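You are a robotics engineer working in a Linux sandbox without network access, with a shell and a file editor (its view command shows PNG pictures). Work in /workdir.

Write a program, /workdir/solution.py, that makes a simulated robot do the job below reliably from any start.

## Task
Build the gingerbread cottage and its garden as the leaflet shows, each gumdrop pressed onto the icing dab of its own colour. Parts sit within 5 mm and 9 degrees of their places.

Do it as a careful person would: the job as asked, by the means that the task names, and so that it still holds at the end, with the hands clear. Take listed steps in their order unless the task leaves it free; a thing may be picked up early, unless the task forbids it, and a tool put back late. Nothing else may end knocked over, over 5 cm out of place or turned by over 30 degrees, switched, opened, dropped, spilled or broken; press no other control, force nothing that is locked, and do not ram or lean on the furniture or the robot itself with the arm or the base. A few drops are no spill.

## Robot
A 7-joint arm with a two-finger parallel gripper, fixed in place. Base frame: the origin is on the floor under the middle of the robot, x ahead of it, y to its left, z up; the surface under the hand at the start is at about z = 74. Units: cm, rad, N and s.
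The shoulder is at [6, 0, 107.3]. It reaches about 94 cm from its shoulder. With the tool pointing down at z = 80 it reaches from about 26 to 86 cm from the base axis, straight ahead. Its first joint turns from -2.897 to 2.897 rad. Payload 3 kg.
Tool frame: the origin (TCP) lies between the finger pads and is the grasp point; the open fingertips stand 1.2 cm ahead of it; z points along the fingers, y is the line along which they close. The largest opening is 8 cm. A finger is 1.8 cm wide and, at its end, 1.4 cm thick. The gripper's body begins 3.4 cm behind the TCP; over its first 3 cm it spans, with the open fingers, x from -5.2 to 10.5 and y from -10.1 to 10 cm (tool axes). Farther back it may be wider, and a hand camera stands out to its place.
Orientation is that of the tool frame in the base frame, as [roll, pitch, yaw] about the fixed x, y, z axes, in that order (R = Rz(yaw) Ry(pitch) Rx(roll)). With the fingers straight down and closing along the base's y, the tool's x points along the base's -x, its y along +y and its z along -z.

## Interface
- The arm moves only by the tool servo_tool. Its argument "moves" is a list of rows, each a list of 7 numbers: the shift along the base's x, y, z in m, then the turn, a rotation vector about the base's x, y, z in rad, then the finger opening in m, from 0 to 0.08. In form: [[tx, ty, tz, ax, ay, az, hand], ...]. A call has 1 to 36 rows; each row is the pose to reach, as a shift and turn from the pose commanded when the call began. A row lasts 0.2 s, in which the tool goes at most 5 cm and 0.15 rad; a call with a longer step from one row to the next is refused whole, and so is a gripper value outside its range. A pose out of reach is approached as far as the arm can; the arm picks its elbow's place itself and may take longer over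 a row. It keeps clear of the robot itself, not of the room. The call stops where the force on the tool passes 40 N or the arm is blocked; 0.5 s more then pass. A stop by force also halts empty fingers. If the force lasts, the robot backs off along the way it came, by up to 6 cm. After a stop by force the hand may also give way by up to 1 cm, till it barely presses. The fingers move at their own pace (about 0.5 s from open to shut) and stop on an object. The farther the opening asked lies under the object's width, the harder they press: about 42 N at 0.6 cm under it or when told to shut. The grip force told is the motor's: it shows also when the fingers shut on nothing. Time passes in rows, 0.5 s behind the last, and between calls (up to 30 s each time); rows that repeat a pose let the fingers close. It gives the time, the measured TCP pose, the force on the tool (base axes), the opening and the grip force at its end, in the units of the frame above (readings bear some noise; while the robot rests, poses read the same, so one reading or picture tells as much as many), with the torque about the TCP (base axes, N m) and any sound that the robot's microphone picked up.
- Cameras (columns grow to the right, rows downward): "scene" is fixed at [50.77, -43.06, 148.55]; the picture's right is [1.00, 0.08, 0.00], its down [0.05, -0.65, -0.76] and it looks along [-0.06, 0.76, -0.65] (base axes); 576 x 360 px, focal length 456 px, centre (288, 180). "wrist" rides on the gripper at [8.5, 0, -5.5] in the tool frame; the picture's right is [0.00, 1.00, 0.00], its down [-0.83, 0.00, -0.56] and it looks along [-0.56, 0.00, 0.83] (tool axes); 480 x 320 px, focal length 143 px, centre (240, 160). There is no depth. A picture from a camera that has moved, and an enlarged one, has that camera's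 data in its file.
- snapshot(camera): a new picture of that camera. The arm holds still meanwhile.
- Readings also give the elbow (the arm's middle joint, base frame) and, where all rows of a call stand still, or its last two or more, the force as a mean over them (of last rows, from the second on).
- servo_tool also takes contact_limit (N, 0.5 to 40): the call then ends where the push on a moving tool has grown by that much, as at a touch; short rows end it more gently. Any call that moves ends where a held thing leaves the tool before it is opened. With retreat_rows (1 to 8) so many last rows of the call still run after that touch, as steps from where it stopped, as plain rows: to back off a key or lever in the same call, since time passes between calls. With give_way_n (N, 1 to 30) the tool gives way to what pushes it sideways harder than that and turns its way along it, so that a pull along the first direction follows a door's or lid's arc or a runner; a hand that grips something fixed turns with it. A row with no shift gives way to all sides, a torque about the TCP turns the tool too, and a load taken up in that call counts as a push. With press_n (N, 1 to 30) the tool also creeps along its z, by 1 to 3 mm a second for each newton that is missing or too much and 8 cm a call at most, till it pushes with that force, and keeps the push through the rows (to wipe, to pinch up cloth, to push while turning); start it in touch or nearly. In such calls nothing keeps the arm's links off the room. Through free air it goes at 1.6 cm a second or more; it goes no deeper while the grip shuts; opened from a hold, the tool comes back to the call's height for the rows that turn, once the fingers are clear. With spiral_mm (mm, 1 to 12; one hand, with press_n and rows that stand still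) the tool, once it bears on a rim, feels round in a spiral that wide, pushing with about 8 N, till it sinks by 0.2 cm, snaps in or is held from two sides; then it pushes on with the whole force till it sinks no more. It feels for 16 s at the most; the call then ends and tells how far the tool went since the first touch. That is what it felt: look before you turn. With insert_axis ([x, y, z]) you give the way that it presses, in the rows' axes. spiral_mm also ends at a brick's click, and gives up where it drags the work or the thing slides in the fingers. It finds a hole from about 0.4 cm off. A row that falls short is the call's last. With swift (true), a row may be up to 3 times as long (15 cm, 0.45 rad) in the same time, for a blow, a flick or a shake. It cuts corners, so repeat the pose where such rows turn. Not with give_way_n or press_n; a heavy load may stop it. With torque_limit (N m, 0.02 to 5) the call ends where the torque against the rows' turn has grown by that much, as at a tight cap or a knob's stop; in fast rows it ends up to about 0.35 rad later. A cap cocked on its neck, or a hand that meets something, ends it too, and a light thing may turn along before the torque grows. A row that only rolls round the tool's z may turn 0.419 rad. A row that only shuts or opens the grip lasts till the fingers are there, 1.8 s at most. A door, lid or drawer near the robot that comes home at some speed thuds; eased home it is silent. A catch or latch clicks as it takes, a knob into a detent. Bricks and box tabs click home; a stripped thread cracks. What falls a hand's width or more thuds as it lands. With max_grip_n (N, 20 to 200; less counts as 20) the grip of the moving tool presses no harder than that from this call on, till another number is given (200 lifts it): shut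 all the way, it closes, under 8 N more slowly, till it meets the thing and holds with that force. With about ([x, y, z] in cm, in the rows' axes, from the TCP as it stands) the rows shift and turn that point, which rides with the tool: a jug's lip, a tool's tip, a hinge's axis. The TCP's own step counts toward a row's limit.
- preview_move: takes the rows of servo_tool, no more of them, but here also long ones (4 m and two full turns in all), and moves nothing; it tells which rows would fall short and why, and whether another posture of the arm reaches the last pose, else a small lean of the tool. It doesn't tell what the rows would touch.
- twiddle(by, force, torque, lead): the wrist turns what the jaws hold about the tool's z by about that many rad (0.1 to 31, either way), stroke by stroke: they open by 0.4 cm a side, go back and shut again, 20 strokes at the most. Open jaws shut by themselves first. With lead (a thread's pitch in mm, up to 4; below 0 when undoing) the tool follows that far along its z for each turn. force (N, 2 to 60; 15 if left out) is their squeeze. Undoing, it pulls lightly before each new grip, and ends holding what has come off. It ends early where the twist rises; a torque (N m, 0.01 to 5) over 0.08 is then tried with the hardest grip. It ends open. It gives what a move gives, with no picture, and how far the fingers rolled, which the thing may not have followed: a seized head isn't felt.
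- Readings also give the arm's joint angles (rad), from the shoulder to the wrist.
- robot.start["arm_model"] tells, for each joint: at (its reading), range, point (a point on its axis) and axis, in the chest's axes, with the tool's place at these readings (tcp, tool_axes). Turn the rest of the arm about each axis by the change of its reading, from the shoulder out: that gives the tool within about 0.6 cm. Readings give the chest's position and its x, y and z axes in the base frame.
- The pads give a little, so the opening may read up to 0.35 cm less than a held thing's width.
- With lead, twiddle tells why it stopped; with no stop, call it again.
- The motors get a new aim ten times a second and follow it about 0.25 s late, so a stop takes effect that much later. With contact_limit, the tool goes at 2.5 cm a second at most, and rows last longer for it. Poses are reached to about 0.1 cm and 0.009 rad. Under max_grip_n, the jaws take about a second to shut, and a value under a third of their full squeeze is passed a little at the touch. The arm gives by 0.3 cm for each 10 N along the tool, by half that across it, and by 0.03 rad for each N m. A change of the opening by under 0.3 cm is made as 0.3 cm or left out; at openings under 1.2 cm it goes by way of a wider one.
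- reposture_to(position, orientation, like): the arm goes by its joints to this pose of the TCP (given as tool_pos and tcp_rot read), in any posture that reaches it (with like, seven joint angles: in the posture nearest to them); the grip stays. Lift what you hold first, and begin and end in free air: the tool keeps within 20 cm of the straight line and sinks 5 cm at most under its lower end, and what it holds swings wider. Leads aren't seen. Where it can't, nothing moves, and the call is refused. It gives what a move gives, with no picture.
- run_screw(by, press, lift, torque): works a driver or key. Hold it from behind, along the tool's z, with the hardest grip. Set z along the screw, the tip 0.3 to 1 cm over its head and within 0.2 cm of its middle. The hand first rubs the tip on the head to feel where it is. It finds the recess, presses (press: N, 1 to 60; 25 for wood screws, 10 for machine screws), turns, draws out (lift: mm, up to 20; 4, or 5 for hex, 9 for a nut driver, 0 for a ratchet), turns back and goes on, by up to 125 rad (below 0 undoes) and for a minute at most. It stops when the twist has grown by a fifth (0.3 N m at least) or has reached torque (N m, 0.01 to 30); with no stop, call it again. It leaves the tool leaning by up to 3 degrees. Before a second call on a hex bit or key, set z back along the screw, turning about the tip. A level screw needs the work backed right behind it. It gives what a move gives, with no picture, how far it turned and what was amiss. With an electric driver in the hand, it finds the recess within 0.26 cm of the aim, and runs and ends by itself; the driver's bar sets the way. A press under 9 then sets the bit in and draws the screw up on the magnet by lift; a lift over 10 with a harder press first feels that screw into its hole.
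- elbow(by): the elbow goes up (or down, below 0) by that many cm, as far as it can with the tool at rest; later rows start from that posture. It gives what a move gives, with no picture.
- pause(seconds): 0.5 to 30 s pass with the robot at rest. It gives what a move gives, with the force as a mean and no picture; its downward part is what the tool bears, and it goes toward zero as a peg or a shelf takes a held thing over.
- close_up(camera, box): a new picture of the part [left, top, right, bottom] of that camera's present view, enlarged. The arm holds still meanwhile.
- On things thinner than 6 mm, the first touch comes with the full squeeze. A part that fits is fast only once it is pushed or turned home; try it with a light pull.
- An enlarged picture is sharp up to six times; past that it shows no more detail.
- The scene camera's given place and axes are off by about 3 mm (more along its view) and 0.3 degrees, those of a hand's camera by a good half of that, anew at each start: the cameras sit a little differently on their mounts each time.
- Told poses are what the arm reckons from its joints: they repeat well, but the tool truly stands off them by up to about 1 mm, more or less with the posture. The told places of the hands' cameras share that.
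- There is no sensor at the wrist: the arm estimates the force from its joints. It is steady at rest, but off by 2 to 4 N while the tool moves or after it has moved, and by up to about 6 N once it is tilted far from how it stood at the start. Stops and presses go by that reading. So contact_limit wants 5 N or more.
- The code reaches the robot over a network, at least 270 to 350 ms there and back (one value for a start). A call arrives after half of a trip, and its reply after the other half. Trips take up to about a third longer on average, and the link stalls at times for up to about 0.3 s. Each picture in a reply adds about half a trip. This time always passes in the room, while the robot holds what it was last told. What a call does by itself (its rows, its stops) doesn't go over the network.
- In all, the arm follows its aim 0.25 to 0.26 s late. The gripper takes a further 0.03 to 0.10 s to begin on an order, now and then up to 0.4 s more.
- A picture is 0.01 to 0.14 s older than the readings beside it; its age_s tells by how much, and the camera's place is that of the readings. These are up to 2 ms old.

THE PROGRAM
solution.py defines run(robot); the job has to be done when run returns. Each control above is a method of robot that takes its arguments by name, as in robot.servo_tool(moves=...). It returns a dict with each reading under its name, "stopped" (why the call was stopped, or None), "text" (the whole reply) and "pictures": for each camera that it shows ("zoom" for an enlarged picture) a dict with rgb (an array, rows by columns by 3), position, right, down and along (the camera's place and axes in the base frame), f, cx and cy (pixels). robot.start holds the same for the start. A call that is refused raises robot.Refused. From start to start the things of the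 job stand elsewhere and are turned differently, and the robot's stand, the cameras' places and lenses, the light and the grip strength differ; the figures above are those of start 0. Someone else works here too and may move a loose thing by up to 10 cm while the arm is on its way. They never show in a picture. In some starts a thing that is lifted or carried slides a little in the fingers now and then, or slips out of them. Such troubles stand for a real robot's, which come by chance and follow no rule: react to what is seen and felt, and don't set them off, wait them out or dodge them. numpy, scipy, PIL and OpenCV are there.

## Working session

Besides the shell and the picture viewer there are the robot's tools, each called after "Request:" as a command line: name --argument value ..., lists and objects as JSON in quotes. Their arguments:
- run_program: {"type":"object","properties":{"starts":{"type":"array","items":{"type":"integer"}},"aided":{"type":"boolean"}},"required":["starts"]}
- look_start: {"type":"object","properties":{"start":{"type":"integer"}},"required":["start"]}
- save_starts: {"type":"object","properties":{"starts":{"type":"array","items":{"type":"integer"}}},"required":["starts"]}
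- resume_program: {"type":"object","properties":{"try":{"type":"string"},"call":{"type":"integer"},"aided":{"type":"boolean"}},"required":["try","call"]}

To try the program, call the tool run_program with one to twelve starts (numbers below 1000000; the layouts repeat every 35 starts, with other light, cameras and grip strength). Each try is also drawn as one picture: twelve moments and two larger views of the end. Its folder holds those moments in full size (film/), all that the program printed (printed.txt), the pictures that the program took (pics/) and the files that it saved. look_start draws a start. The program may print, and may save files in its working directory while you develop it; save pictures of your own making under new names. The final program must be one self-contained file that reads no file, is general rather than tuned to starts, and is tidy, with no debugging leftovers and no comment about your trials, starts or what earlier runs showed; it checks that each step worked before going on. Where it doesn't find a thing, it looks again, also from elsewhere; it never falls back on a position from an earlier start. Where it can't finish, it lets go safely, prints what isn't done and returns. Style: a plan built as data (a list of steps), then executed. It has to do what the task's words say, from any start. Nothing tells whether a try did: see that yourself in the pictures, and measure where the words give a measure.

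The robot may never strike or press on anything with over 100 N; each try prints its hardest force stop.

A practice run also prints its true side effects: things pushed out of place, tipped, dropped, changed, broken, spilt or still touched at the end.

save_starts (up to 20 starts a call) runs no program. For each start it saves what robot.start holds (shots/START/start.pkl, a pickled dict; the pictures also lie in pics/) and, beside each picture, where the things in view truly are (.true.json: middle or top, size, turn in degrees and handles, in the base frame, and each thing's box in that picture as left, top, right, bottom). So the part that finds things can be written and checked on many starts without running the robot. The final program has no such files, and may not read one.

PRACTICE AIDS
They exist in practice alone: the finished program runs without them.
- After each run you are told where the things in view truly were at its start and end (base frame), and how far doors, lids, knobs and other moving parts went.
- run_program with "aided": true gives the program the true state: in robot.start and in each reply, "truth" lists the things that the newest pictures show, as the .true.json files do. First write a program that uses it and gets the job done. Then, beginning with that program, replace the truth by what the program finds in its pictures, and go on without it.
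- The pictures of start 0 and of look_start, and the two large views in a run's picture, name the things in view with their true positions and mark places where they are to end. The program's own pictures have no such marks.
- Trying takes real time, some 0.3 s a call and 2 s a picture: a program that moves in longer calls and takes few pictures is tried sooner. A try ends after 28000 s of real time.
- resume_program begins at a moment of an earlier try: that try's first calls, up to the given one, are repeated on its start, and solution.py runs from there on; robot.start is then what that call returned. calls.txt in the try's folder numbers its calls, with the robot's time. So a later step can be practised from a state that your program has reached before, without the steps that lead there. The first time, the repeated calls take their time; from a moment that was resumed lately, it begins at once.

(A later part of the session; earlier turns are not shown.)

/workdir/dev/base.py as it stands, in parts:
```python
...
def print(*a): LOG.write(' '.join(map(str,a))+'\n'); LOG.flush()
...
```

Request:
run_program --starts '[224,225,226,227,228,229,230,231,232,233]' --aided false

```text
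start 224: the program ran to its end; ended at 874 s after 442 calls; force stops 0; side effects: none; picture: runs/200_start224/film.png
truly, at the start (base frame, cm): iced cake board middle [48.6, 56.1, 75.1], turned -44.0 degrees; gingerbread side wall middle [27.0, 74.1, 78.2], turned 43.0 degrees; doorway gable middle [21.9, 79.6, 79.7], turned 43.0 degrees; gingerbread roof panel middle [18.0, 60.6, 75.0], turned 55.0 degrees; gingerbread fence middle [64.7, 45.5, 76.9], turned 48.0 degrees; gingerbread side wall middle [29.6, 71.3, 78.2], turned 43.0 degrees; window gable middle [24.5, 76.9, 79.7], turned 43.0 degrees; gingerbread roof panel middle [3.1, 83.0, 75.0], turned -175.0 degrees; gingerbread fence middle [67.4, 43.1, 76.9], turned 48.0 degrees; forked tree half middle [75.4, 35.8, 78.8], turned 48.0 degrees; pointed tree half middle [72.7, 38.2, 79.1], turned 48.0 degrees; red gingerbread door middle [70.1, 40.7, 77.3], turned 48.0 degrees; wafer roll middle [52.3, 25.6, 74.7], turned -132.0 degrees; red gumdrop middle [26.7, 45.8, 75.0], turned 164.0 degrees; yellow gumdrop middle [59.2, 29.3, 75.5], turned -166.0 degrees; green gumdrop middle [61.3, 37.4, 75.5], turned -114.0 degrees
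truly, at the end (base frame, cm): iced cake board middle [48.6, 56.1, 75.1], turned -44.0 degrees; gingerbread side wall middle [50.8, 58.8, 78.4], turned 46.0 degrees; doorway gable middle [44.5, 58.3, 80.9], turned -44.0 degrees; gingerbread roof panel middle [50.7, 59.0, 83.9], turned 136.0 degrees; gingerbread fence middle [42.8, 48.5, 77.1], turned 136.0 degrees; gingerbread side wall middle [44.9, 64.8, 78.4], turned 46.0 degrees; window gable middle [51.2, 65.2, 80.9], turned 135.0 degrees; gingerbread roof panel middle [45.0, 64.7, 83.9], turned 136.0 degrees; gingerbread fence middle [34.8, 56.4, 77.1], turned -45.0 degrees; forked tree half middle [58.9, 53.8, 79.0], turned 135.0 degrees; pointed tree half middle [58.9, 53.8, 80.3], turned -135.0 degrees; red gingerbread door middle [41.9, 58.0, 77.5], turned 45.0 degrees; wafer roll middle [47.8, 61.8, 86.6], turned -44.0 degrees; red gumdrop middle [46.7, 50.7, 77.2], turned -179.0 degrees; yellow gumdrop middle [51.5, 49.1, 77.2], turned 74.0 degrees; green gumdrop middle [48.4, 45.2, 77.2], turned 6.0 degrees

start 225: the program ran to its end; ended at 921 s after 444 calls; force stops 0; side effects: none; picture: runs/200_start225/film.png
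truly, at the start (base frame, cm): iced cake board middle [36.5, 42.6, 75.1], turned 116.0 degrees; gingerbread side wall middle [24.0, 67.2, 78.2], turned 45.0 degrees; doorway gable middle [18.6, 72.6, 79.7], turned 45.0 degrees; gingerbread roof panel middle [12.0, 58.5, 75.0], turned 41.0 degrees; gingerbread fence middle [59.3, 35.5, 76.9], turned 45.0 degrees; gingerbread side wall middle [26.7, 64.6, 78.2], turned 45.0 degrees; window gable middle [21.3, 69.9, 79.7], turned 45.0 degrees; gingerbread roof panel middle [3.3, 77.4, 75.0], turned -100.0 degrees; gingerbread fence middle [61.8, 33.0, 76.9], turned 45.0 degrees; forked tree half middle [69.4, 25.3, 78.8], turned 45.0 degrees; pointed tree half middle [66.9, 27.9, 79.1], turned 45.0 degrees; red gingerbread door middle [64.3, 30.4, 77.3], turned 45.0 degrees; wafer roll middle [74.2, 14.5, 74.7], turned -41.0 degrees; red gumdrop middle [64.2, 13.8, 75.0], turned 164.0 degrees; yellow gumdrop middle [57.7, 13.2, 75.3], turned -112.0 degrees; green gumdrop middle [67.8, 38.5, 75.0], turned -53.0 degrees
truly, at the end (base frame, cm): iced cake board middle [36.5, 42.6, 75.1], turned 116.0 degrees; doorway gable middle [39.6, 39.1, 80.9], turned 116.0 degrees; gingerbread roof panel middle [33.5, 40.6, 83.9], turned 116.0 degrees; gingerbread fence middle [44.6, 47.8, 77.1], turned 115.0 degrees; gingerbread side wall middle [37.1, 33.2, 78.4], turned -154.0 degrees; window gable middle [31.0, 34.9, 80.9], turned 116.0 degrees; gingerbread roof panel middle [37.1, 33.3, 83.9], turned 116.0 degrees; gingerbread fence middle [49.4, 37.7, 77.1], turned 115.0 degrees; forked tree half middle [27.7, 48.3, 79.0], turned 115.0 degrees; pointed tree half middle [27.7, 48.3, 80.3], turned 25.0 degrees; wafer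 roll middle [35.4, 37.0, 86.6], turned -64.0 degrees; red gumdrop middle [40.1, 47.1, 77.2], turned -84.0 degrees; yellow gumdrop middle [36.2, 50.2, 77.2], turned 52.0 degrees; green gumdrop middle [40.5, 52.8, 77.2], turned 93.0 degrees; purple gumdrop middle [36.2, 55.3, 77.2], turned -73.0 degrees; wide slotted block middle [22.6, 68.6, 75.0], turned -44.0 degrees

start 226: the program ran to its end; ended at 958 s after 455 calls; force stops 0; side effects: none; picture: runs/200_start226/film.png
truly, at the start (base frame, cm): iced cake board middle [34.5, 39.3, 75.1], turned -131.0 degrees; gingerbread side wall middle [18.6, 64.7, 78.2], turned 34.0 degrees; doorway gable middle [14.3, 71.0, 79.7], turned 34.0 degrees; gingerbread roof panel middle [7.5, 51.3, 75.0], turned -13.0 degrees; gingerbread fence middle [59.9, 30.8, 76.9], turned 59.0 degrees; gingerbread side wall middle [20.8, 61.6, 78.2], turned 34.0 degrees; window gable middle [16.5, 67.9, 79.7], turned 34.0 degrees; gingerbread roof panel middle [-4.2, 67.1, 75.0], turned -131.0 degrees; gingerbread fence middle [63.0, 28.9, 76.9], turned 59.0 degrees; forked tree half middle [72.3, 23.3, 78.8], turned 59.0 degrees; pointed tree half middle [69.2, 25.2, 79.1], turned 59.0 degrees; red gingerbread door middle [66.1, 27.1, 77.3], turned 59.0 degrees; wafer roll middle [58.6, 19.4, 75.2], turned -127.0 degrees; red gumdrop middle [52.8, 33.5, 75.0], turned -118.0 degrees; yellow gumdrop middle [56.5, 15.0, 75.5], turned 128.0 degrees; green gumdrop middle [41.2, 15.2, 75.0], turned -112.0 degrees
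truly, at the end (base frame, cm): iced cake board middle [34.5, 39.3, 75.1], turned -131.0 degrees; doorway gable middle [36.5, 43.5, 80.9], turned -132.0 degrees; gingerbread roof panel middle [37.5, 37.3, 83.9], turned 48.0 degrees; gingerbread fence middle [26.5, 44.6, 77.1], turned 49.0 degrees; gingerbread roof panel middle [42.7, 43.5, 83.9], turned 48.0 degrees; gingerbread fence middle [33.9, 53.1, 77.1], turned -131.0 degrees; forked tree half middle [32.7, 28.9, 79.0], turned 49.0 degrees; pointed tree half middle [32.7, 28.9, 80.3], turned 139.0 degrees; wafer roll middle [40.0, 40.5, 86.6], turned -132.0 degrees; red gumdrop middle [28.9, 40.8, 77.2], turned 95.0 degrees; yellow gumdrop middle [27.6, 36.0, 77.2], turned 71.0 degrees; green gumdrop middle [23.5, 38.9, 77.2], turned 87.0 degrees; purple gumdrop middle [22.9, 34.0, 77.2], turned -72.0 degrees; wide slotted block middle [17.6, 66.3, 75.0], turned -55.0 degrees

start 227: the program ran to its end; ended at 451 s after 217 calls; force stops 0; side effects: gb ridge broken; picture: runs/200_start227/film.png
truly, at the start (base frame, cm): iced cake board middle [48.1, 44.4, 75.1], turned -43.0 degrees; gingerbread side wall middle [33.3, 65.2, 78.2], turned 21.0 degrees; doorway gable middle [30.6, 72.2, 79.7], turned 21.0 degrees; gingerbread roof panel middle [22.6, 52.9, 75.0], turned 57.0 degrees; gingerbread fence middle [66.3, 35.5, 76.9], turned 45.0 degrees; gingerbread side wall middle [34.7, 61.6, 78.2], turned 21.0 degrees; window gable middle [32.0, 68.7, 79.7], turned 21.0 degrees; gingerbread roof panel middle [9.2, 71.0, 75.0], turned -91.0 degrees; gingerbread fence middle [68.9, 33.0, 76.9], turned 45.0 degrees; forked tree half middle [76.5, 25.3, 78.8], turned 45.0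 degrees; pointed tree half middle [74.0, 27.9, 79.1], turned 45.0 degrees; red gingerbread door middle [71.4, 30.4, 77.3], turned 45.0 degrees; wafer roll middle [75.9, 9.5, 74.7], turned -79.0 degrees; red gumdrop middle [43.4, 24.7, 75.0], turned -80.0 degrees; yellow gumdrop middle [68.8, 47.1, 75.0], turned -6.0 degrees; green gumdrop middle [56.7, 9.2, 75.0], turned -125.0 degrees
truly, at the end (base frame, cm): iced cake board middle [48.1, 44.4, 75.1], turned -43.0 degrees; gingerbread side wall middle [50.2, 47.2, 78.4], turned 47.0 degrees; doorway gable middle [43.9, 46.6, 80.9], turned -43.0 degrees; gingerbread roof panel middle [50.1, 47.3, 83.9], turned 137.0 degrees; gingerbread fence middle [66.3, 35.5, 76.9], turned 45.0 degrees; gingerbread side wall middle [44.1, 52.9, 78.4], turned 47.0 degrees; window gable middle [50.4, 53.6, 80.9], turned 137.0 degrees; gingerbread roof panel middle [44.1, 52.8, 83.9], turned -43.0 degrees; gingerbread fence middle [68.9, 33.0, 76.9], turned 45.0 degrees; forked tree half middle [76.5, 25.3, 78.8], turned 45.0 degrees; pointed tree half middle [74.0, 27.9, 79.1], turned 45.0 degrees; red gingerbread door middle [41.3, 46.1, 77.6], turned -133.0 degrees; wafer roll middle [-416.7, -2439.6, -6000.0], turned -78.0 degrees; red gumdrop middle [43.4, 24.7, 75.0], turned -80.0 degrees; yellow gumdrop middle [68.8, 47.1, 75.0], turned -6.0 degrees; green gumdrop middle [56.7, 9.2, 75.0], turned -125.0 degrees
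Stopped because something broke. Not done: wafer, forked tree, pointed tree, fence, fence, red gumdrop, yellow gumdrop, green gumdrop, purple gumdrop.

start 228: the program ran to its end; ended at 931 s after 443 calls; force stops 0; side effects: none; picture: runs/200_start228/film.png
truly, at the start (base frame, cm): iced cake board middle [51.9, 50.2, 75.1], turned -44.0 degrees; gingerbread side wall middle [32.8, 71.2, 78.2], turned 33.0 degrees; doorway gable middle [28.6, 77.6, 79.7], turned 33.0 degrees; gingerbread roof panel middle [17.2, 63.6, 75.0], turned -42.0 degrees; gingerbread fence middle [70.6, 37.9, 76.9], turned 49.0 degrees; gingerbread side wall middle [34.9, 68.0, 78.2], turned 33.0 degrees; window gable middle [30.7, 74.4, 79.7], turned 33.0 degrees; gingerbread roof panel middle [10.6, 77.3, 75.0], turned -4.0 degrees; gingerbread fence middle [73.3, 35.5, 76.9], turned 49.0 degrees; forked tree half middle [81.5, 28.4, 78.8], turned 49.0 degrees; pointed tree half middle [78.7, 30.8, 79.1], turned 49.0 degrees; red gingerbread door middle [76.0, 33.1, 77.3], turned 49.0 degrees; wafer roll middle [78.1, 12.8, 74.7], turned 151.0 degrees; red gumdrop middle [42.8, 35.6, 75.0], turned 127.0 degrees; yellow gumdrop middle [59.5, 18.9, 75.0], turned -75.0 degrees; green gumdrop middle [63.1, 14.6, 75.0], turned 62.0 degrees
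truly, at the end (base frame, cm): iced cake board middle [51.9, 50.3, 75.1], turned -44.0 degrees; gingerbread side wall middle [54.1, 53.0, 78.4], turned 46.0 degrees; doorway gable middle [47.8, 52.5, 80.9], turned -44.0 degrees; gingerbread roof panel middle [54.1, 53.1, 83.9], turned -44.0 degrees; gingerbread fence middle [46.2, 42.7, 77.1], turned 136.0 degrees; gingerbread side wall middle [48.1, 58.9, 78.4], turned 46.0 degrees; window gable middle [54.5, 59.3, 80.9], turned 136.0 degrees; gingerbread roof panel middle [48.2, 58.7, 83.9], turned 136.0 degrees; gingerbread fence middle [38.1, 50.6, 77.1], turned -44.0 degrees; forked tree half middle [62.2, 48.0, 79.0], turned 136.0 degrees; pointed tree half middle [62.3, 48.0, 80.3], turned -134.0 degrees; red gingerbread door middle [45.2, 52.2, 77.5], turned -134.0 degrees; wafer roll middle [51.2, 56.0, 86.6], turned 136.0 degrees; red gumdrop middle [50.1, 44.9, 77.2], turned 53.0 degrees; yellow gumdrop middle [54.8, 43.3, 77.2], turned 76.0 degrees; green gumdrop middle [51.7, 39.4, 77.2], turned 106.0 degrees

start 229: the program ran to its end; ended at 996 s after 457 calls; force stops 0; side effects: none; picture: runs/200_start229/film.png
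truly, at the start (base frame, cm): iced cake board middle [39.3, 48.5, 75.1], turned 136.0 degrees; gingerbread side wall middle [19.0, 66.4, 78.2], turned 63.0 degrees; doorway gable middle [12.2, 69.8, 79.7], turned 63.0 degrees; gingerbread roof panel middle [12.7, 45.1, 75.0], turned -141.0 degrees; gingerbread fence middle [65.1, 39.9, 76.9], turned 17.0 degrees; gingerbread side wall middle [22.3, 64.6, 78.2], turned 63.0 degrees; window gable middle [15.6, 68.1, 79.7], turned 63.0 degrees; gingerbread roof panel middle [-5.7, 71.0, 75.0], turned 92.0 degrees; gingerbread fence middle [66.2, 36.5, 76.9], turned 17.0 degrees; forked tree half middle [69.4, 26.2, 78.8], turned 17.0 degrees; pointed tree half middle [68.4, 29.6, 79.1], turned 17.0 degrees; red gingerbread door middle [67.3, 33.0, 77.3], turned 17.0 degrees; wafer roll middle [37.0, 22.4, 74.7], turned 144.0 degrees; red gumdrop middle [38.0, 13.8, 75.0], turned 7.0 degrees; yellow gumdrop middle [33.1, 33.1, 75.0], turned -24.0 degrees; green gumdrop middle [43.5, 13.2, 75.0], turned 123.0 degrees
truly, at the end (base frame, cm): iced cake board middle [39.4, 48.5, 75.1], turned 136.0 degrees; gingerbread side wall middle [37.2, 45.9, 78.4], turned -134.0 degrees; doorway gable middle [43.6, 46.4, 80.9], turned 136.0 degrees; gingerbread roof panel middle [37.2, 45.7, 83.9], turned 136.0 degrees; gingerbread fence middle [45.2, 56.2, 77.1], turned -45.0 degrees; gingerbread side wall middle [43.2, 40.0, 78.4], turned -135.0 degrees; window gable middle [36.8, 39.5, 80.9], turned -44.0 degrees; gingerbread roof panel middle [43.1, 40.2, 83.9], turned 136.0 degrees; gingerbread fence middle [53.1, 48.4, 77.1], turned 136.0 degrees; forked tree half middle [29.1, 50.8, 79.0], turned -44.0 degrees;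 pointed tree half middle [29.1, 50.8, 80.3], turned 45.0 degrees; wafer roll middle [40.2, 42.9, 86.6], turned -44.0 degrees; red gumdrop middle [41.2, 54.0, 77.2], turned -116.0 degrees; yellow gumdrop middle [36.5, 55.6, 77.2], turned -173.0 degrees; green gumdrop middle [39.6, 59.5, 77.2], turned -57.0 degrees; purple gumdrop middle [34.7, 60.4, 77.2], turned 150.0 degrees

start 230: the program ran to its end; ended at 972 s after 442 calls; force stops 0; side effects: none; picture: runs/200_start230/film.png
truly, at the start (base frame, cm): iced cake board middle [51.3, 7.1, 75.1], turned 6.0 degrees; gingerbread side wall middle [61.2, 31.5, 78.2], turned -16.0 degrees; doorway gable middle [63.2, 38.8, 79.7], turned -16.0 degrees; gingerbread roof panel middle [43.2, 33.9, 75.0], turned 60.0 degrees; gingerbread fence middle [61.3, -15.8, 76.9], turned 7.0 degrees; gingerbread side wall middle [60.2, 27.9, 78.2], turned -16.0 degrees; window gable middle [62.2, 35.2, 79.7], turned -16.0 degrees; gingerbread roof panel middle [44.4, 53.5, 75.0], turned -65.0 degrees; gingerbread fence middle [61.7, -19.4, 76.9], turned 7.0 degrees; forked tree half middle [62.9, -30.1, 78.8], turned 7.0 degrees; pointed tree half middle [62.5, -26.6, 79.1], turned 7.0 degrees; red gingerbread door middle [62.1, -23.0, 77.3], turned 7.0 degrees; wafer roll middle [39.0, -15.4, 74.7], turned 160.0 degrees; red gumdrop middle [52.7, -14.1, 75.2], turned -43.0 degrees; yellow gumdrop middle [41.8, -32.2, 75.0], turned 91.0 degrees; green gumdrop middle [53.5, -21.5, 75.5], turned 174.0 degrees
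truly, at the end (base frame, cm): iced cake board middle [51.3, 7.1, 75.1], turned 6.0 degrees; doorway gable middle [47.0, 5.4, 80.9], turned -174.0 degrees; gingerbread roof panel middle [50.6, 10.5, 83.9], turned -174.0 degrees; gingerbread fence middle [53.5, -2.2, 77.1], turned -174.0 degrees; gingerbread roof panel middle [42.5, 9.7, 83.9], turned 6.0 degrees; gingerbread fence middle [42.2, -3.3, 77.1], turned 6.0 degrees; forked tree half middle [59.7, 13.5, 79.0], turned -174.0 degrees; pointed tree half middle [59.7, 13.5, 80.3], turned -84.0 degrees; wafer roll middle [46.5, 10.0, 86.6], turned -174.0 degrees; red gumdrop middle [54.3, 2.2, 77.2], turned -67.0 degrees; yellow gumdrop middle [58.6, 4.8, 77.2], turned -8.0 degrees; green gumdrop middle [59.6, -0.1, 77.2], turned -76.0 degrees; purple gumdrop middle [63.4, 3.1, 77.2], turned 107.0 degrees; leaflet middle [87.7, 2.5, 87.3], turned -83.0 degrees; narrow slotted block middle [62.1, -23.1, 75.0], turned -83.0 degrees; blue sweet tile middle [50.5, -23.5, 74.5], turned -90.0 degrees

start 231: the program ran to its end; ended at 1114 s after 545 calls; force stops 0; side effects: none; picture: runs/200_start231/film.png
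truly, at the start (base frame, cm): iced cake board middle [54.6, 42.7, 75.1], turned -49.0 degrees; gingerbread side wall middle [40.7, 66.6, 78.2], turned 37.0 degrees; doorway gable middle [36.1, 72.6, 79.7], turned 37.0 degrees; gingerbread roof panel middle [28.5, 51.8, 75.0], turned -36.0 degrees; gingerbread fence middle [78.2, 33.3, 76.9], turned 33.0 degrees; gingerbread side wall middle [43.0, 63.6, 78.2], turned 37.0 degrees; window gable middle [38.4, 69.6, 79.7], turned 37.0 degrees; gingerbread fence middle [80.1, 30.3, 76.9], turned 33.0 degrees; forked tree half middle [86.0, 21.2, 78.8], turned 33.0 degrees; pointed tree half middle [84.0, 24.2, 79.1], turned 33.0 degrees; red gingerbread door middle [82.1, 27.3, 77.3], turned 33.0 degrees; wafer roll middle [71.3, 0.2, 74.7], turned 0.0 degrees; red gumdrop middle [67.7, 15.0, 75.3], turned -131.0 degrees; yellow gumdrop middle [41.1, 31.9, 75.0], turned -5.0 degrees; green gumdrop middle [60.1, 19.2, 75.0], turned 58.0 degrees; purple gumdrop middle [82.1, 9.3, 75.0], turned -159.0 degrees
truly, at the end (base frame, cm): iced cake board middle [54.6, 42.7, 75.1], turned -49.0 degrees; gingerbread side wall middle [57.1, 45.3, 78.4], turned 41.0 degrees; doorway gable middle [50.7, 45.3, 80.9], turned 131.0 degrees; gingerbread roof panel middle [56.9, 45.4, 83.9], turned -49.0 degrees; gingerbread fence middle [48.3, 35.5, 77.1], turned 131.0 degrees; gingerbread side wall middle [51.5, 51.6, 78.4], turned 41.0 degrees; window gable middle [57.9, 51.6, 80.9], turned -49.0 degrees; gingerbread roof panel middle [51.5, 51.4, 83.9], turned -49.0 degrees; gingerbread fence middle [40.9, 43.9, 77.1], turned -49.0 degrees; forked tree half middle [64.7, 39.6, 79.0], turned 131.0 degrees; pointed tree half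 middle [64.7, 39.7, 80.3], turned -139.0 degrees; red gingerbread door middle [48.1, 45.1, 77.5], turned 41.0 degrees; wafer roll middle [54.5, 48.7, 86.6], turned -49.0 degrees; red gumdrop middle [52.4, 37.4, 77.2], turned 23.0 degrees; yellow gumdrop middle [57.0, 35.5, 77.2], turned 37.0 degrees; green gumdrop middle [53.5, 31.8, 77.2], turned 175.0 degrees

start 232: the program ran to its end; ended at 934 s after 442 calls; force stops 0; side effects: none; picture: runs/200_start232/film.png
truly, at the start (base frame, cm): iced cake board middle [48.2, 36.4, 75.1], turned 54.0 degrees; gingerbread side wall middle [35.0, 61.7, 78.2], turned 41.0 degrees; doorway gable middle [30.0, 67.4, 79.7], turned 41.0 degrees; gingerbread roof panel middle [23.7, 44.9, 75.0], turned -71.0 degrees; gingerbread fence middle [68.4, 28.3, 76.9], turned 38.0 degrees; gingerbread side wall middle [37.5, 58.8, 78.2], turned 41.0 degrees; window gable middle [32.5, 64.5, 79.7], turned 41.0 degrees; gingerbread roof panel middle [13.8, 70.3, 75.0], turned -114.0 degrees; gingerbread fence middle [70.6, 25.5, 76.9], turned 38.0 degrees; forked tree half middle [77.3, 17.0, 78.8], turned 38.0 degrees; pointed tree half middle [75.1, 19.8, 79.1], turned 38.0 degrees; red gingerbread door middle [72.8, 22.6, 77.3], turned 38.0 degrees; wafer roll middle [62.8, 1.0, 74.7], turned 66.0 degrees; red gumdrop middle [79.3, 8.1, 75.0], turned 76.0 degrees; yellow gumdrop middle [64.1, 13.4, 75.5], turned 104.0 degrees; green gumdrop middle [58.2, 12.1, 75.2], turned -70.0 degrees
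truly, at the end (base frame, cm): iced cake board middle [48.2, 36.4, 75.1], turned 54.0 degrees; gingerbread side wall middle [45.2, 38.2, 78.4], turned 144.0 degrees; doorway gable middle [46.6, 32.0, 80.9], turned -126.0 degrees; gingerbread roof panel middle [40.4, 31.5, 83.9], turned -126.0 degrees; gingerbread fence middle [56.6, 31.8, 77.1], turned -126.0 degrees; gingerbread side wall middle [40.2, 31.4, 78.4], turned 144.0 degrees; window gable middle [38.8, 37.6, 80.9], turned 54.0 degrees; gingerbread roof panel middle [45.1, 38.1, 83.9], turned 54.0 degrees; gingerbread fence middle [50.0, 22.7, 77.1], turned 54.0 degrees; forked tree half middle [49.0, 46.9, 79.0], turned -126.0 degrees; pointed tree half middle [49.1, 46.9, 80.3], turned 144.0 degrees; red gingerbread door middle [47.4, 29.4, 77.5], turned 144.0 degrees; wafer roll middle [42.8, 34.8, 86.6], turned 54.0 degrees; red gumdrop middle [53.8, 35.3, 77.2], turned 69.0 degrees; yellow gumdrop middle [54.7, 40.3, 77.2], turned 68.0 degrees; green gumdrop middle [59.6, 42.7, 77.2], turned -1.0 degrees
Stopped because the green gumdrop isn't where it should be. Not done: green gumdrop, purple gumdrop.

start 233: the program ran to its end; ended at 945 s after 447 calls; force stops 0; side effects: none; picture: runs/200_start233/film.png
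truly, at the start (base frame, cm): iced cake board middle [48.7, 44.5, 75.1], turned -48.0 degrees; gingerbread side wall middle [35.7, 67.6, 78.2], turned 23.0 degrees; doorway gable middle [32.8, 74.6, 79.7], turned 23.0 degrees; gingerbread roof panel middle [22.5, 55.3, 75.0], turned 21.0 degrees; gingerbread fence middle [74.7, 39.4, 76.9], turned 26.0 degrees; gingerbread side wall middle [37.2, 64.1, 78.2], turned 23.0 degrees; window gable middle [34.3, 71.1, 79.7], turned 23.0 degrees; gingerbread roof panel middle [16.1, 82.7, 75.0], turned -71.0 degrees; gingerbread fence middle [76.3, 36.2, 76.9], turned 26.0 degrees; forked tree half middle [81.1, 26.5, 78.8], turned 26.0 degrees; pointed tree half middle [79.5, 29.7, 79.1], turned 26.0 degrees; red gingerbread door middle [77.9, 33.0, 77.3], turned 26.0 degrees; wafer roll middle [41.4, 25.8, 74.7], turned -130.0 degrees; red gumdrop middle [55.2, 24.1, 75.0], turned 162.0 degrees; yellow gumdrop middle [28.2, 40.3, 75.0], turned -168.0 degrees; green gumdrop middle [57.8, 15.7, 75.0], turned 34.0 degrees
truly, at the end (base frame, cm): iced cake board middle [48.8, 44.6, 75.1], turned -48.0 degrees; gingerbread side wall middle [51.2, 47.2, 78.4], turned 42.0 degrees; doorway gable middle [44.8, 47.1, 80.9], turned -48.0 degrees; gingerbread roof panel middle [51.0, 47.3, 83.9], turned 132.0 degrees; gingerbread fence middle [42.6, 37.3, 77.1], turned 132.0 degrees; gingerbread side wall middle [45.5, 53.4, 78.4], turned 42.0 degrees; window gable middle [51.8, 53.6, 80.9], turned -48.0 degrees; gingerbread roof panel middle [45.4, 53.2, 83.9], turned -48.0 degrees; gingerbread fence middle [35.0, 45.6, 77.1], turned -48.0 degrees; forked tree half middle [58.9, 41.6, 79.0], turned 133.0 degrees; pointed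 tree half middle [58.9, 41.6, 80.3], turned 43.0 degrees; red gingerbread door middle [42.2, 46.8, 77.5], turned 42.0 degrees; wafer roll middle [48.3, 50.3, 86.6], turned -48.0 degrees; red gumdrop middle [46.6, 39.3, 77.2], turned 131.0 degrees; yellow gumdrop middle [51.3, 37.4, 77.2], turned 173.0 degrees; green gumdrop middle [47.9, 33.7, 77.2], turned -104.0 degrees
```

```bash
cd /workdir; tail -22 runs/200_start232/calls.txt | tr '\n' ';'; echo; tail -12 runs/200_start227/calls.txt | tr '\n' ';'; echo; ls runs/200_start232/pics/*.png | tail -8; ls runs/200_start232; cat dev/mont.py | head -20
```

```text
421 887.3 s servo_tool;422 890.3 s servo_tool;423 890.7 s close_up;424 894.8 s servo_tool;425 895.1 s close_up;426 900.5 s servo_tool;427 900.9 s close_up;428 902.5 s servo_tool;429 905.2 s servo_tool;430 905.5 s close_up;431 909.2 s servo_tool;432 909.6 s close_up;433 915.0 s servo_tool;434 915.3 s close_up;435 917.0 s servo_tool;436 920.0 s servo_tool;437 920.4 s close_up;438 924.4 s servo_tool;439 924.8 s close_up;440 930.2 s servo_tool;441 930.5 s close_up;442 933.7 s servo_tool;
206 428.9 s servo_tool;207 430.1 s servo_tool;208 432.1 s reposture_to;209 437.7 s servo_tool;210 438.1 s close_up;211 439.7 s servo_tool;212 441.5 s servo_tool;213 443.0 s servo_tool;214 444.3 s servo_tool;215 445.4 s servo_tool;216 447.1 s servo_tool;217 450.7 s servo_tool;
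runs/200_start232/pics/475_zoom.png
runs/200_start232/pics/477_zoom.png
runs/200_start232/pics/480_zoom.png
runs/200_start232/pics/482_zoom.png
runs/200_start232/pics/484_zoom.png
runs/200_start232/pics/487_zoom.png
runs/200_start232/pics/489_zoom.png
runs/200_start232/pics/491_zoom.png
calls.txt
film
film.png
pics
printed.txt
solution.py
import sys,glob
from PIL import Image, ImageDraw
def mont(fs,out,cols=3,scale=1,cell=None):
    ims=[Image.open(f).convert('RGB') for f in fs]
    w=int(max(i.width for i in ims)*scale); h=int(max(i.height for i in ims)*scale)
    W=Image.new('RGB',(w*cols,h*((len(ims)+cols-1)//cols)))
    for k,(f,i) in enumerate(zip(fs,ims)):
        i=i.resize((int(i.width*scale),int(i.height*scale)),Image.LANCZOS)
        ImageDraw.Draw(i).text((3,3),f.split('/')[-1][:-4],fill=(255,255,0))
        W.paste(i,((k%cols)*w,(k//cols)*h))
    W.save(out)
if __name__=='__main__':
    run=sys.argv[1]; cols=int(sys.argv[2]); sc=float(sys.argv[3])
    d=glob.glob(f'/workdir/runs/{run}*')[0]
    fs=[]
    for n in sys.argv[4:]:
        fs+=sorted(glob.glob(f'{d}/pics/{int(n):03d}_*.png')) if n.isdigit() else sorted(glob.glob(f'{d}/{n}'))
    mont(fs,'/workdir/pics/m.png',cols,sc)
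```

View /workdir/runs/200_start232/film.png

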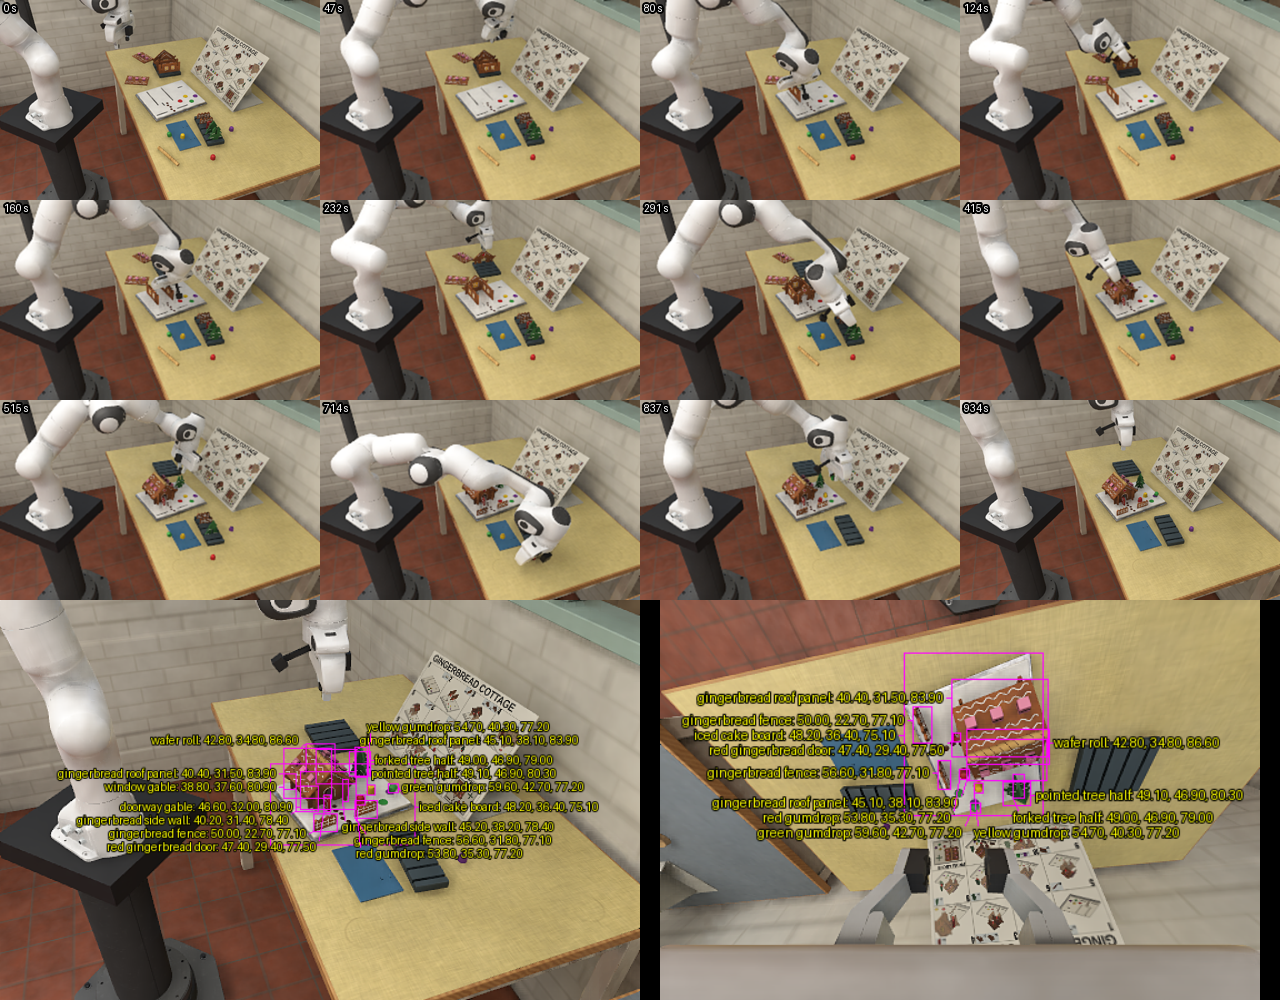

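```bash
cd /workdir; cmp solution.py runs/200_start224/solution.py && echo "solution.py is the tested file"; python3 - <<'E'
import numpy as np
goal=dict(w=[(-8.7,3.5,90),(-.3,3.5,90)],G=[(-4.5,-1.3,0)],W=[(-4.5,8.3,0)],r=[(-8.55,3.5,0),(-.45,3.5,0)],f=[(-10,-9.5,0),(1.2,-9.5,0)],t=[(9,5.5,0)],T=[(9,5.5,90)],d=[(-6.1,-3.4,90)],a=[(-4.5,3.5,0)],R=[(2.5,-5.2,None)],Y=[(7,-3,None)],g=[(7.5,-8,None)],P=[(11.6,-5.2,None)])
goal['a']=[(-4.5,3.5,0)]
D={224:"48.6 56.1 -44|w 50.8 58.8 46|G 44.5 58.3 -44|r 50.7 59 136|f 42.8 48.5 136|w 44.9 64.8 46|W 51.2 65.2 135|r 45 64.7 136|f 34.8 56.4 -45|t 58.9 53.8 135|T 58.9 53.8 -135|d 41.9 58 45|a 47.8 61.8 -44|R 46.7 50.7 0|Y 51.5 49.1 0|g 48.4 45.2 0",
225:"36.5 42.6 116|G 39.6 39.1 116|r 33.5 40.6 116|f 44.6 47.8 115|w 37.1 33.2 -154|W 31 34.9 116|r 37.1 33.3 116|f 49.4 37.7 115|t 27.7 48.3 115|T 27.7 48.3 25|a 35.4 37 -64|R 40.1 47.1 0|Y 36.2 50.2 0|g 40.5 52.8 0|P 36.2 55.3 0",
226:"34.5 39.3 -131|G 36.5 43.5 -132|r 37.5 37.3 48|f 26.5 44.6 49|r 42.7 43.5 48|f 33.9 53.1 -131|t 32.7 28.9 49|T 32.7 28.9 139|a 40 40.5 -132|R 28.9 40.8 0|Y 27.6 36 0|g 23.5 38.9 0|P 22.9 34 0",
228:"51.9 50.3 -44|w 54.1 53 46|G 47.8 52.5 -44|r 54.1 53.1 -44|f 46.2 42.7 136|w 48.1 58.9 46|W 54.5 59.3 136|r 48.2 58.7 136|f 38.1 50.6 -44|t 62.2 48 136|T 62.3 48 -134|d 45.2 52.2 -134|a 51.2 56 136|R 50.1 44.9 0|Y 54.8 43.3 0|g 51.7 39.4 0",
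229:"39.4 48.5 136|w 37.2 45.9 -134|G 43.6 46.4 136|r 37.2 45.7 136|f 45.2 56.2 -45|w 43.2 40 -135|W 36.8 39.5 -44|r 43.1 40.2 136|f 53.1 48.4 136|t 29.1 50.8 -44|T 29.1 50.8 45|a 40.2 42.9 -44|R 41.2 54 0|Y 36.5 55.6 0|g 39.6 59.5 0|P 34.7 60.4 0",
230:"51.3 7.1 6|G 47 5.4 -174|r 50.6 10.5 -174|f 53.5 -2.2 -174|r 42.5 9.7 6|f 42.2 -3.3 6|t 59.7 13.5 -174|T 59.7 13.5 -84|a 46.5 10 -174|R 54.3 2.2 0|Y 58.6 4.8 0|g 59.6 -.1 0|P 63.4 3.1 0",
231:"54.6 42.7 -49|w 57.1 45.3 41|G 50.7 45.3 131|r 56.9 45.4 -49|f 48.3 35.5 131|w 51.5 51.6 41|W 57.9 51.6 -49|r 51.5 51.4 -49|f 40.9 43.9 -49|t 64.7 39.6 131|T 64.7 39.7 -139|d 48.1 45.1 41|a 54.5 48.7 -49|R 52.4 37.4 0|Y 57 35.5 0|g 53.5 31.8 0",
233:"48.8 44.6 -48|w 51.2 47.2 42|G 44.8 47.1 -48|r 51 47.3 132|f 42.6 37.3 132|w 45.5 53.4 42|W 51.8 53.6 -48|r 45.4 53.2 -48|f 35 45.6 -48|t 58.9 41.6 133|T 58.9 41.6 43|d 42.2 46.8 42|a 48.3 50.3 -48|R 46.6 39.3 0|Y 51.3 37.4 0|g 47.9 33.7 0",
232:"48.2 36.4 54|g 59.6 42.7 0"}
for s,t in D.items():
    b,*ps=t.split('|'); bx,by,ba=map(float,b.split()); c,n=np.cos(np.radians(ba)),np.sin(np.radians(ba)); E=[]
    for p in ps:
        k,x,y,a=p.split(); x,y,a=float(x)-bx,float(y)-by,float(a)-ba; u,v=c*x+n*y,-n*x+c*y
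        E.append(min((np.hypot(u-gx,v-gy),0 if ga is None else abs((a-ga+90)%180-90),k) for gx,gy,ga in goal[k]))
    print(s,len(ps),'parts in view; worst %.1f mm (%s), %.0f deg'%(10*max(E)[0],max(E)[2],max(e[1] for e in E)), '' if s!=232 else 'from purple dab %.1f mm'%(10*np.hypot(u-11.6,v+5.2)))
E
```

```text
solution.py is the tested file
224 15 parts in view; worst 1.9 mm (w), 1 deg 
225 14 parts in view; worst 1.1 mm (P), 1 deg 
226 12 parts in view; worst 1.4 mm (a), 1 deg 
228 15 parts in view; worst 1.9 mm (f), 0 deg 
229 15 parts in view; worst 1.6 mm (r), 1 deg 
230 12 parts in view; worst 1.7 mm (f), 0 deg 
231 15 parts in view; worst 3.7 mm (a), 0 deg 
233 15 parts in view; worst 3.0 mm (r), 1 deg 
232 1 parts in view; worst 49.6 mm (g), 0 deg from purple dab 3.8 mm
```

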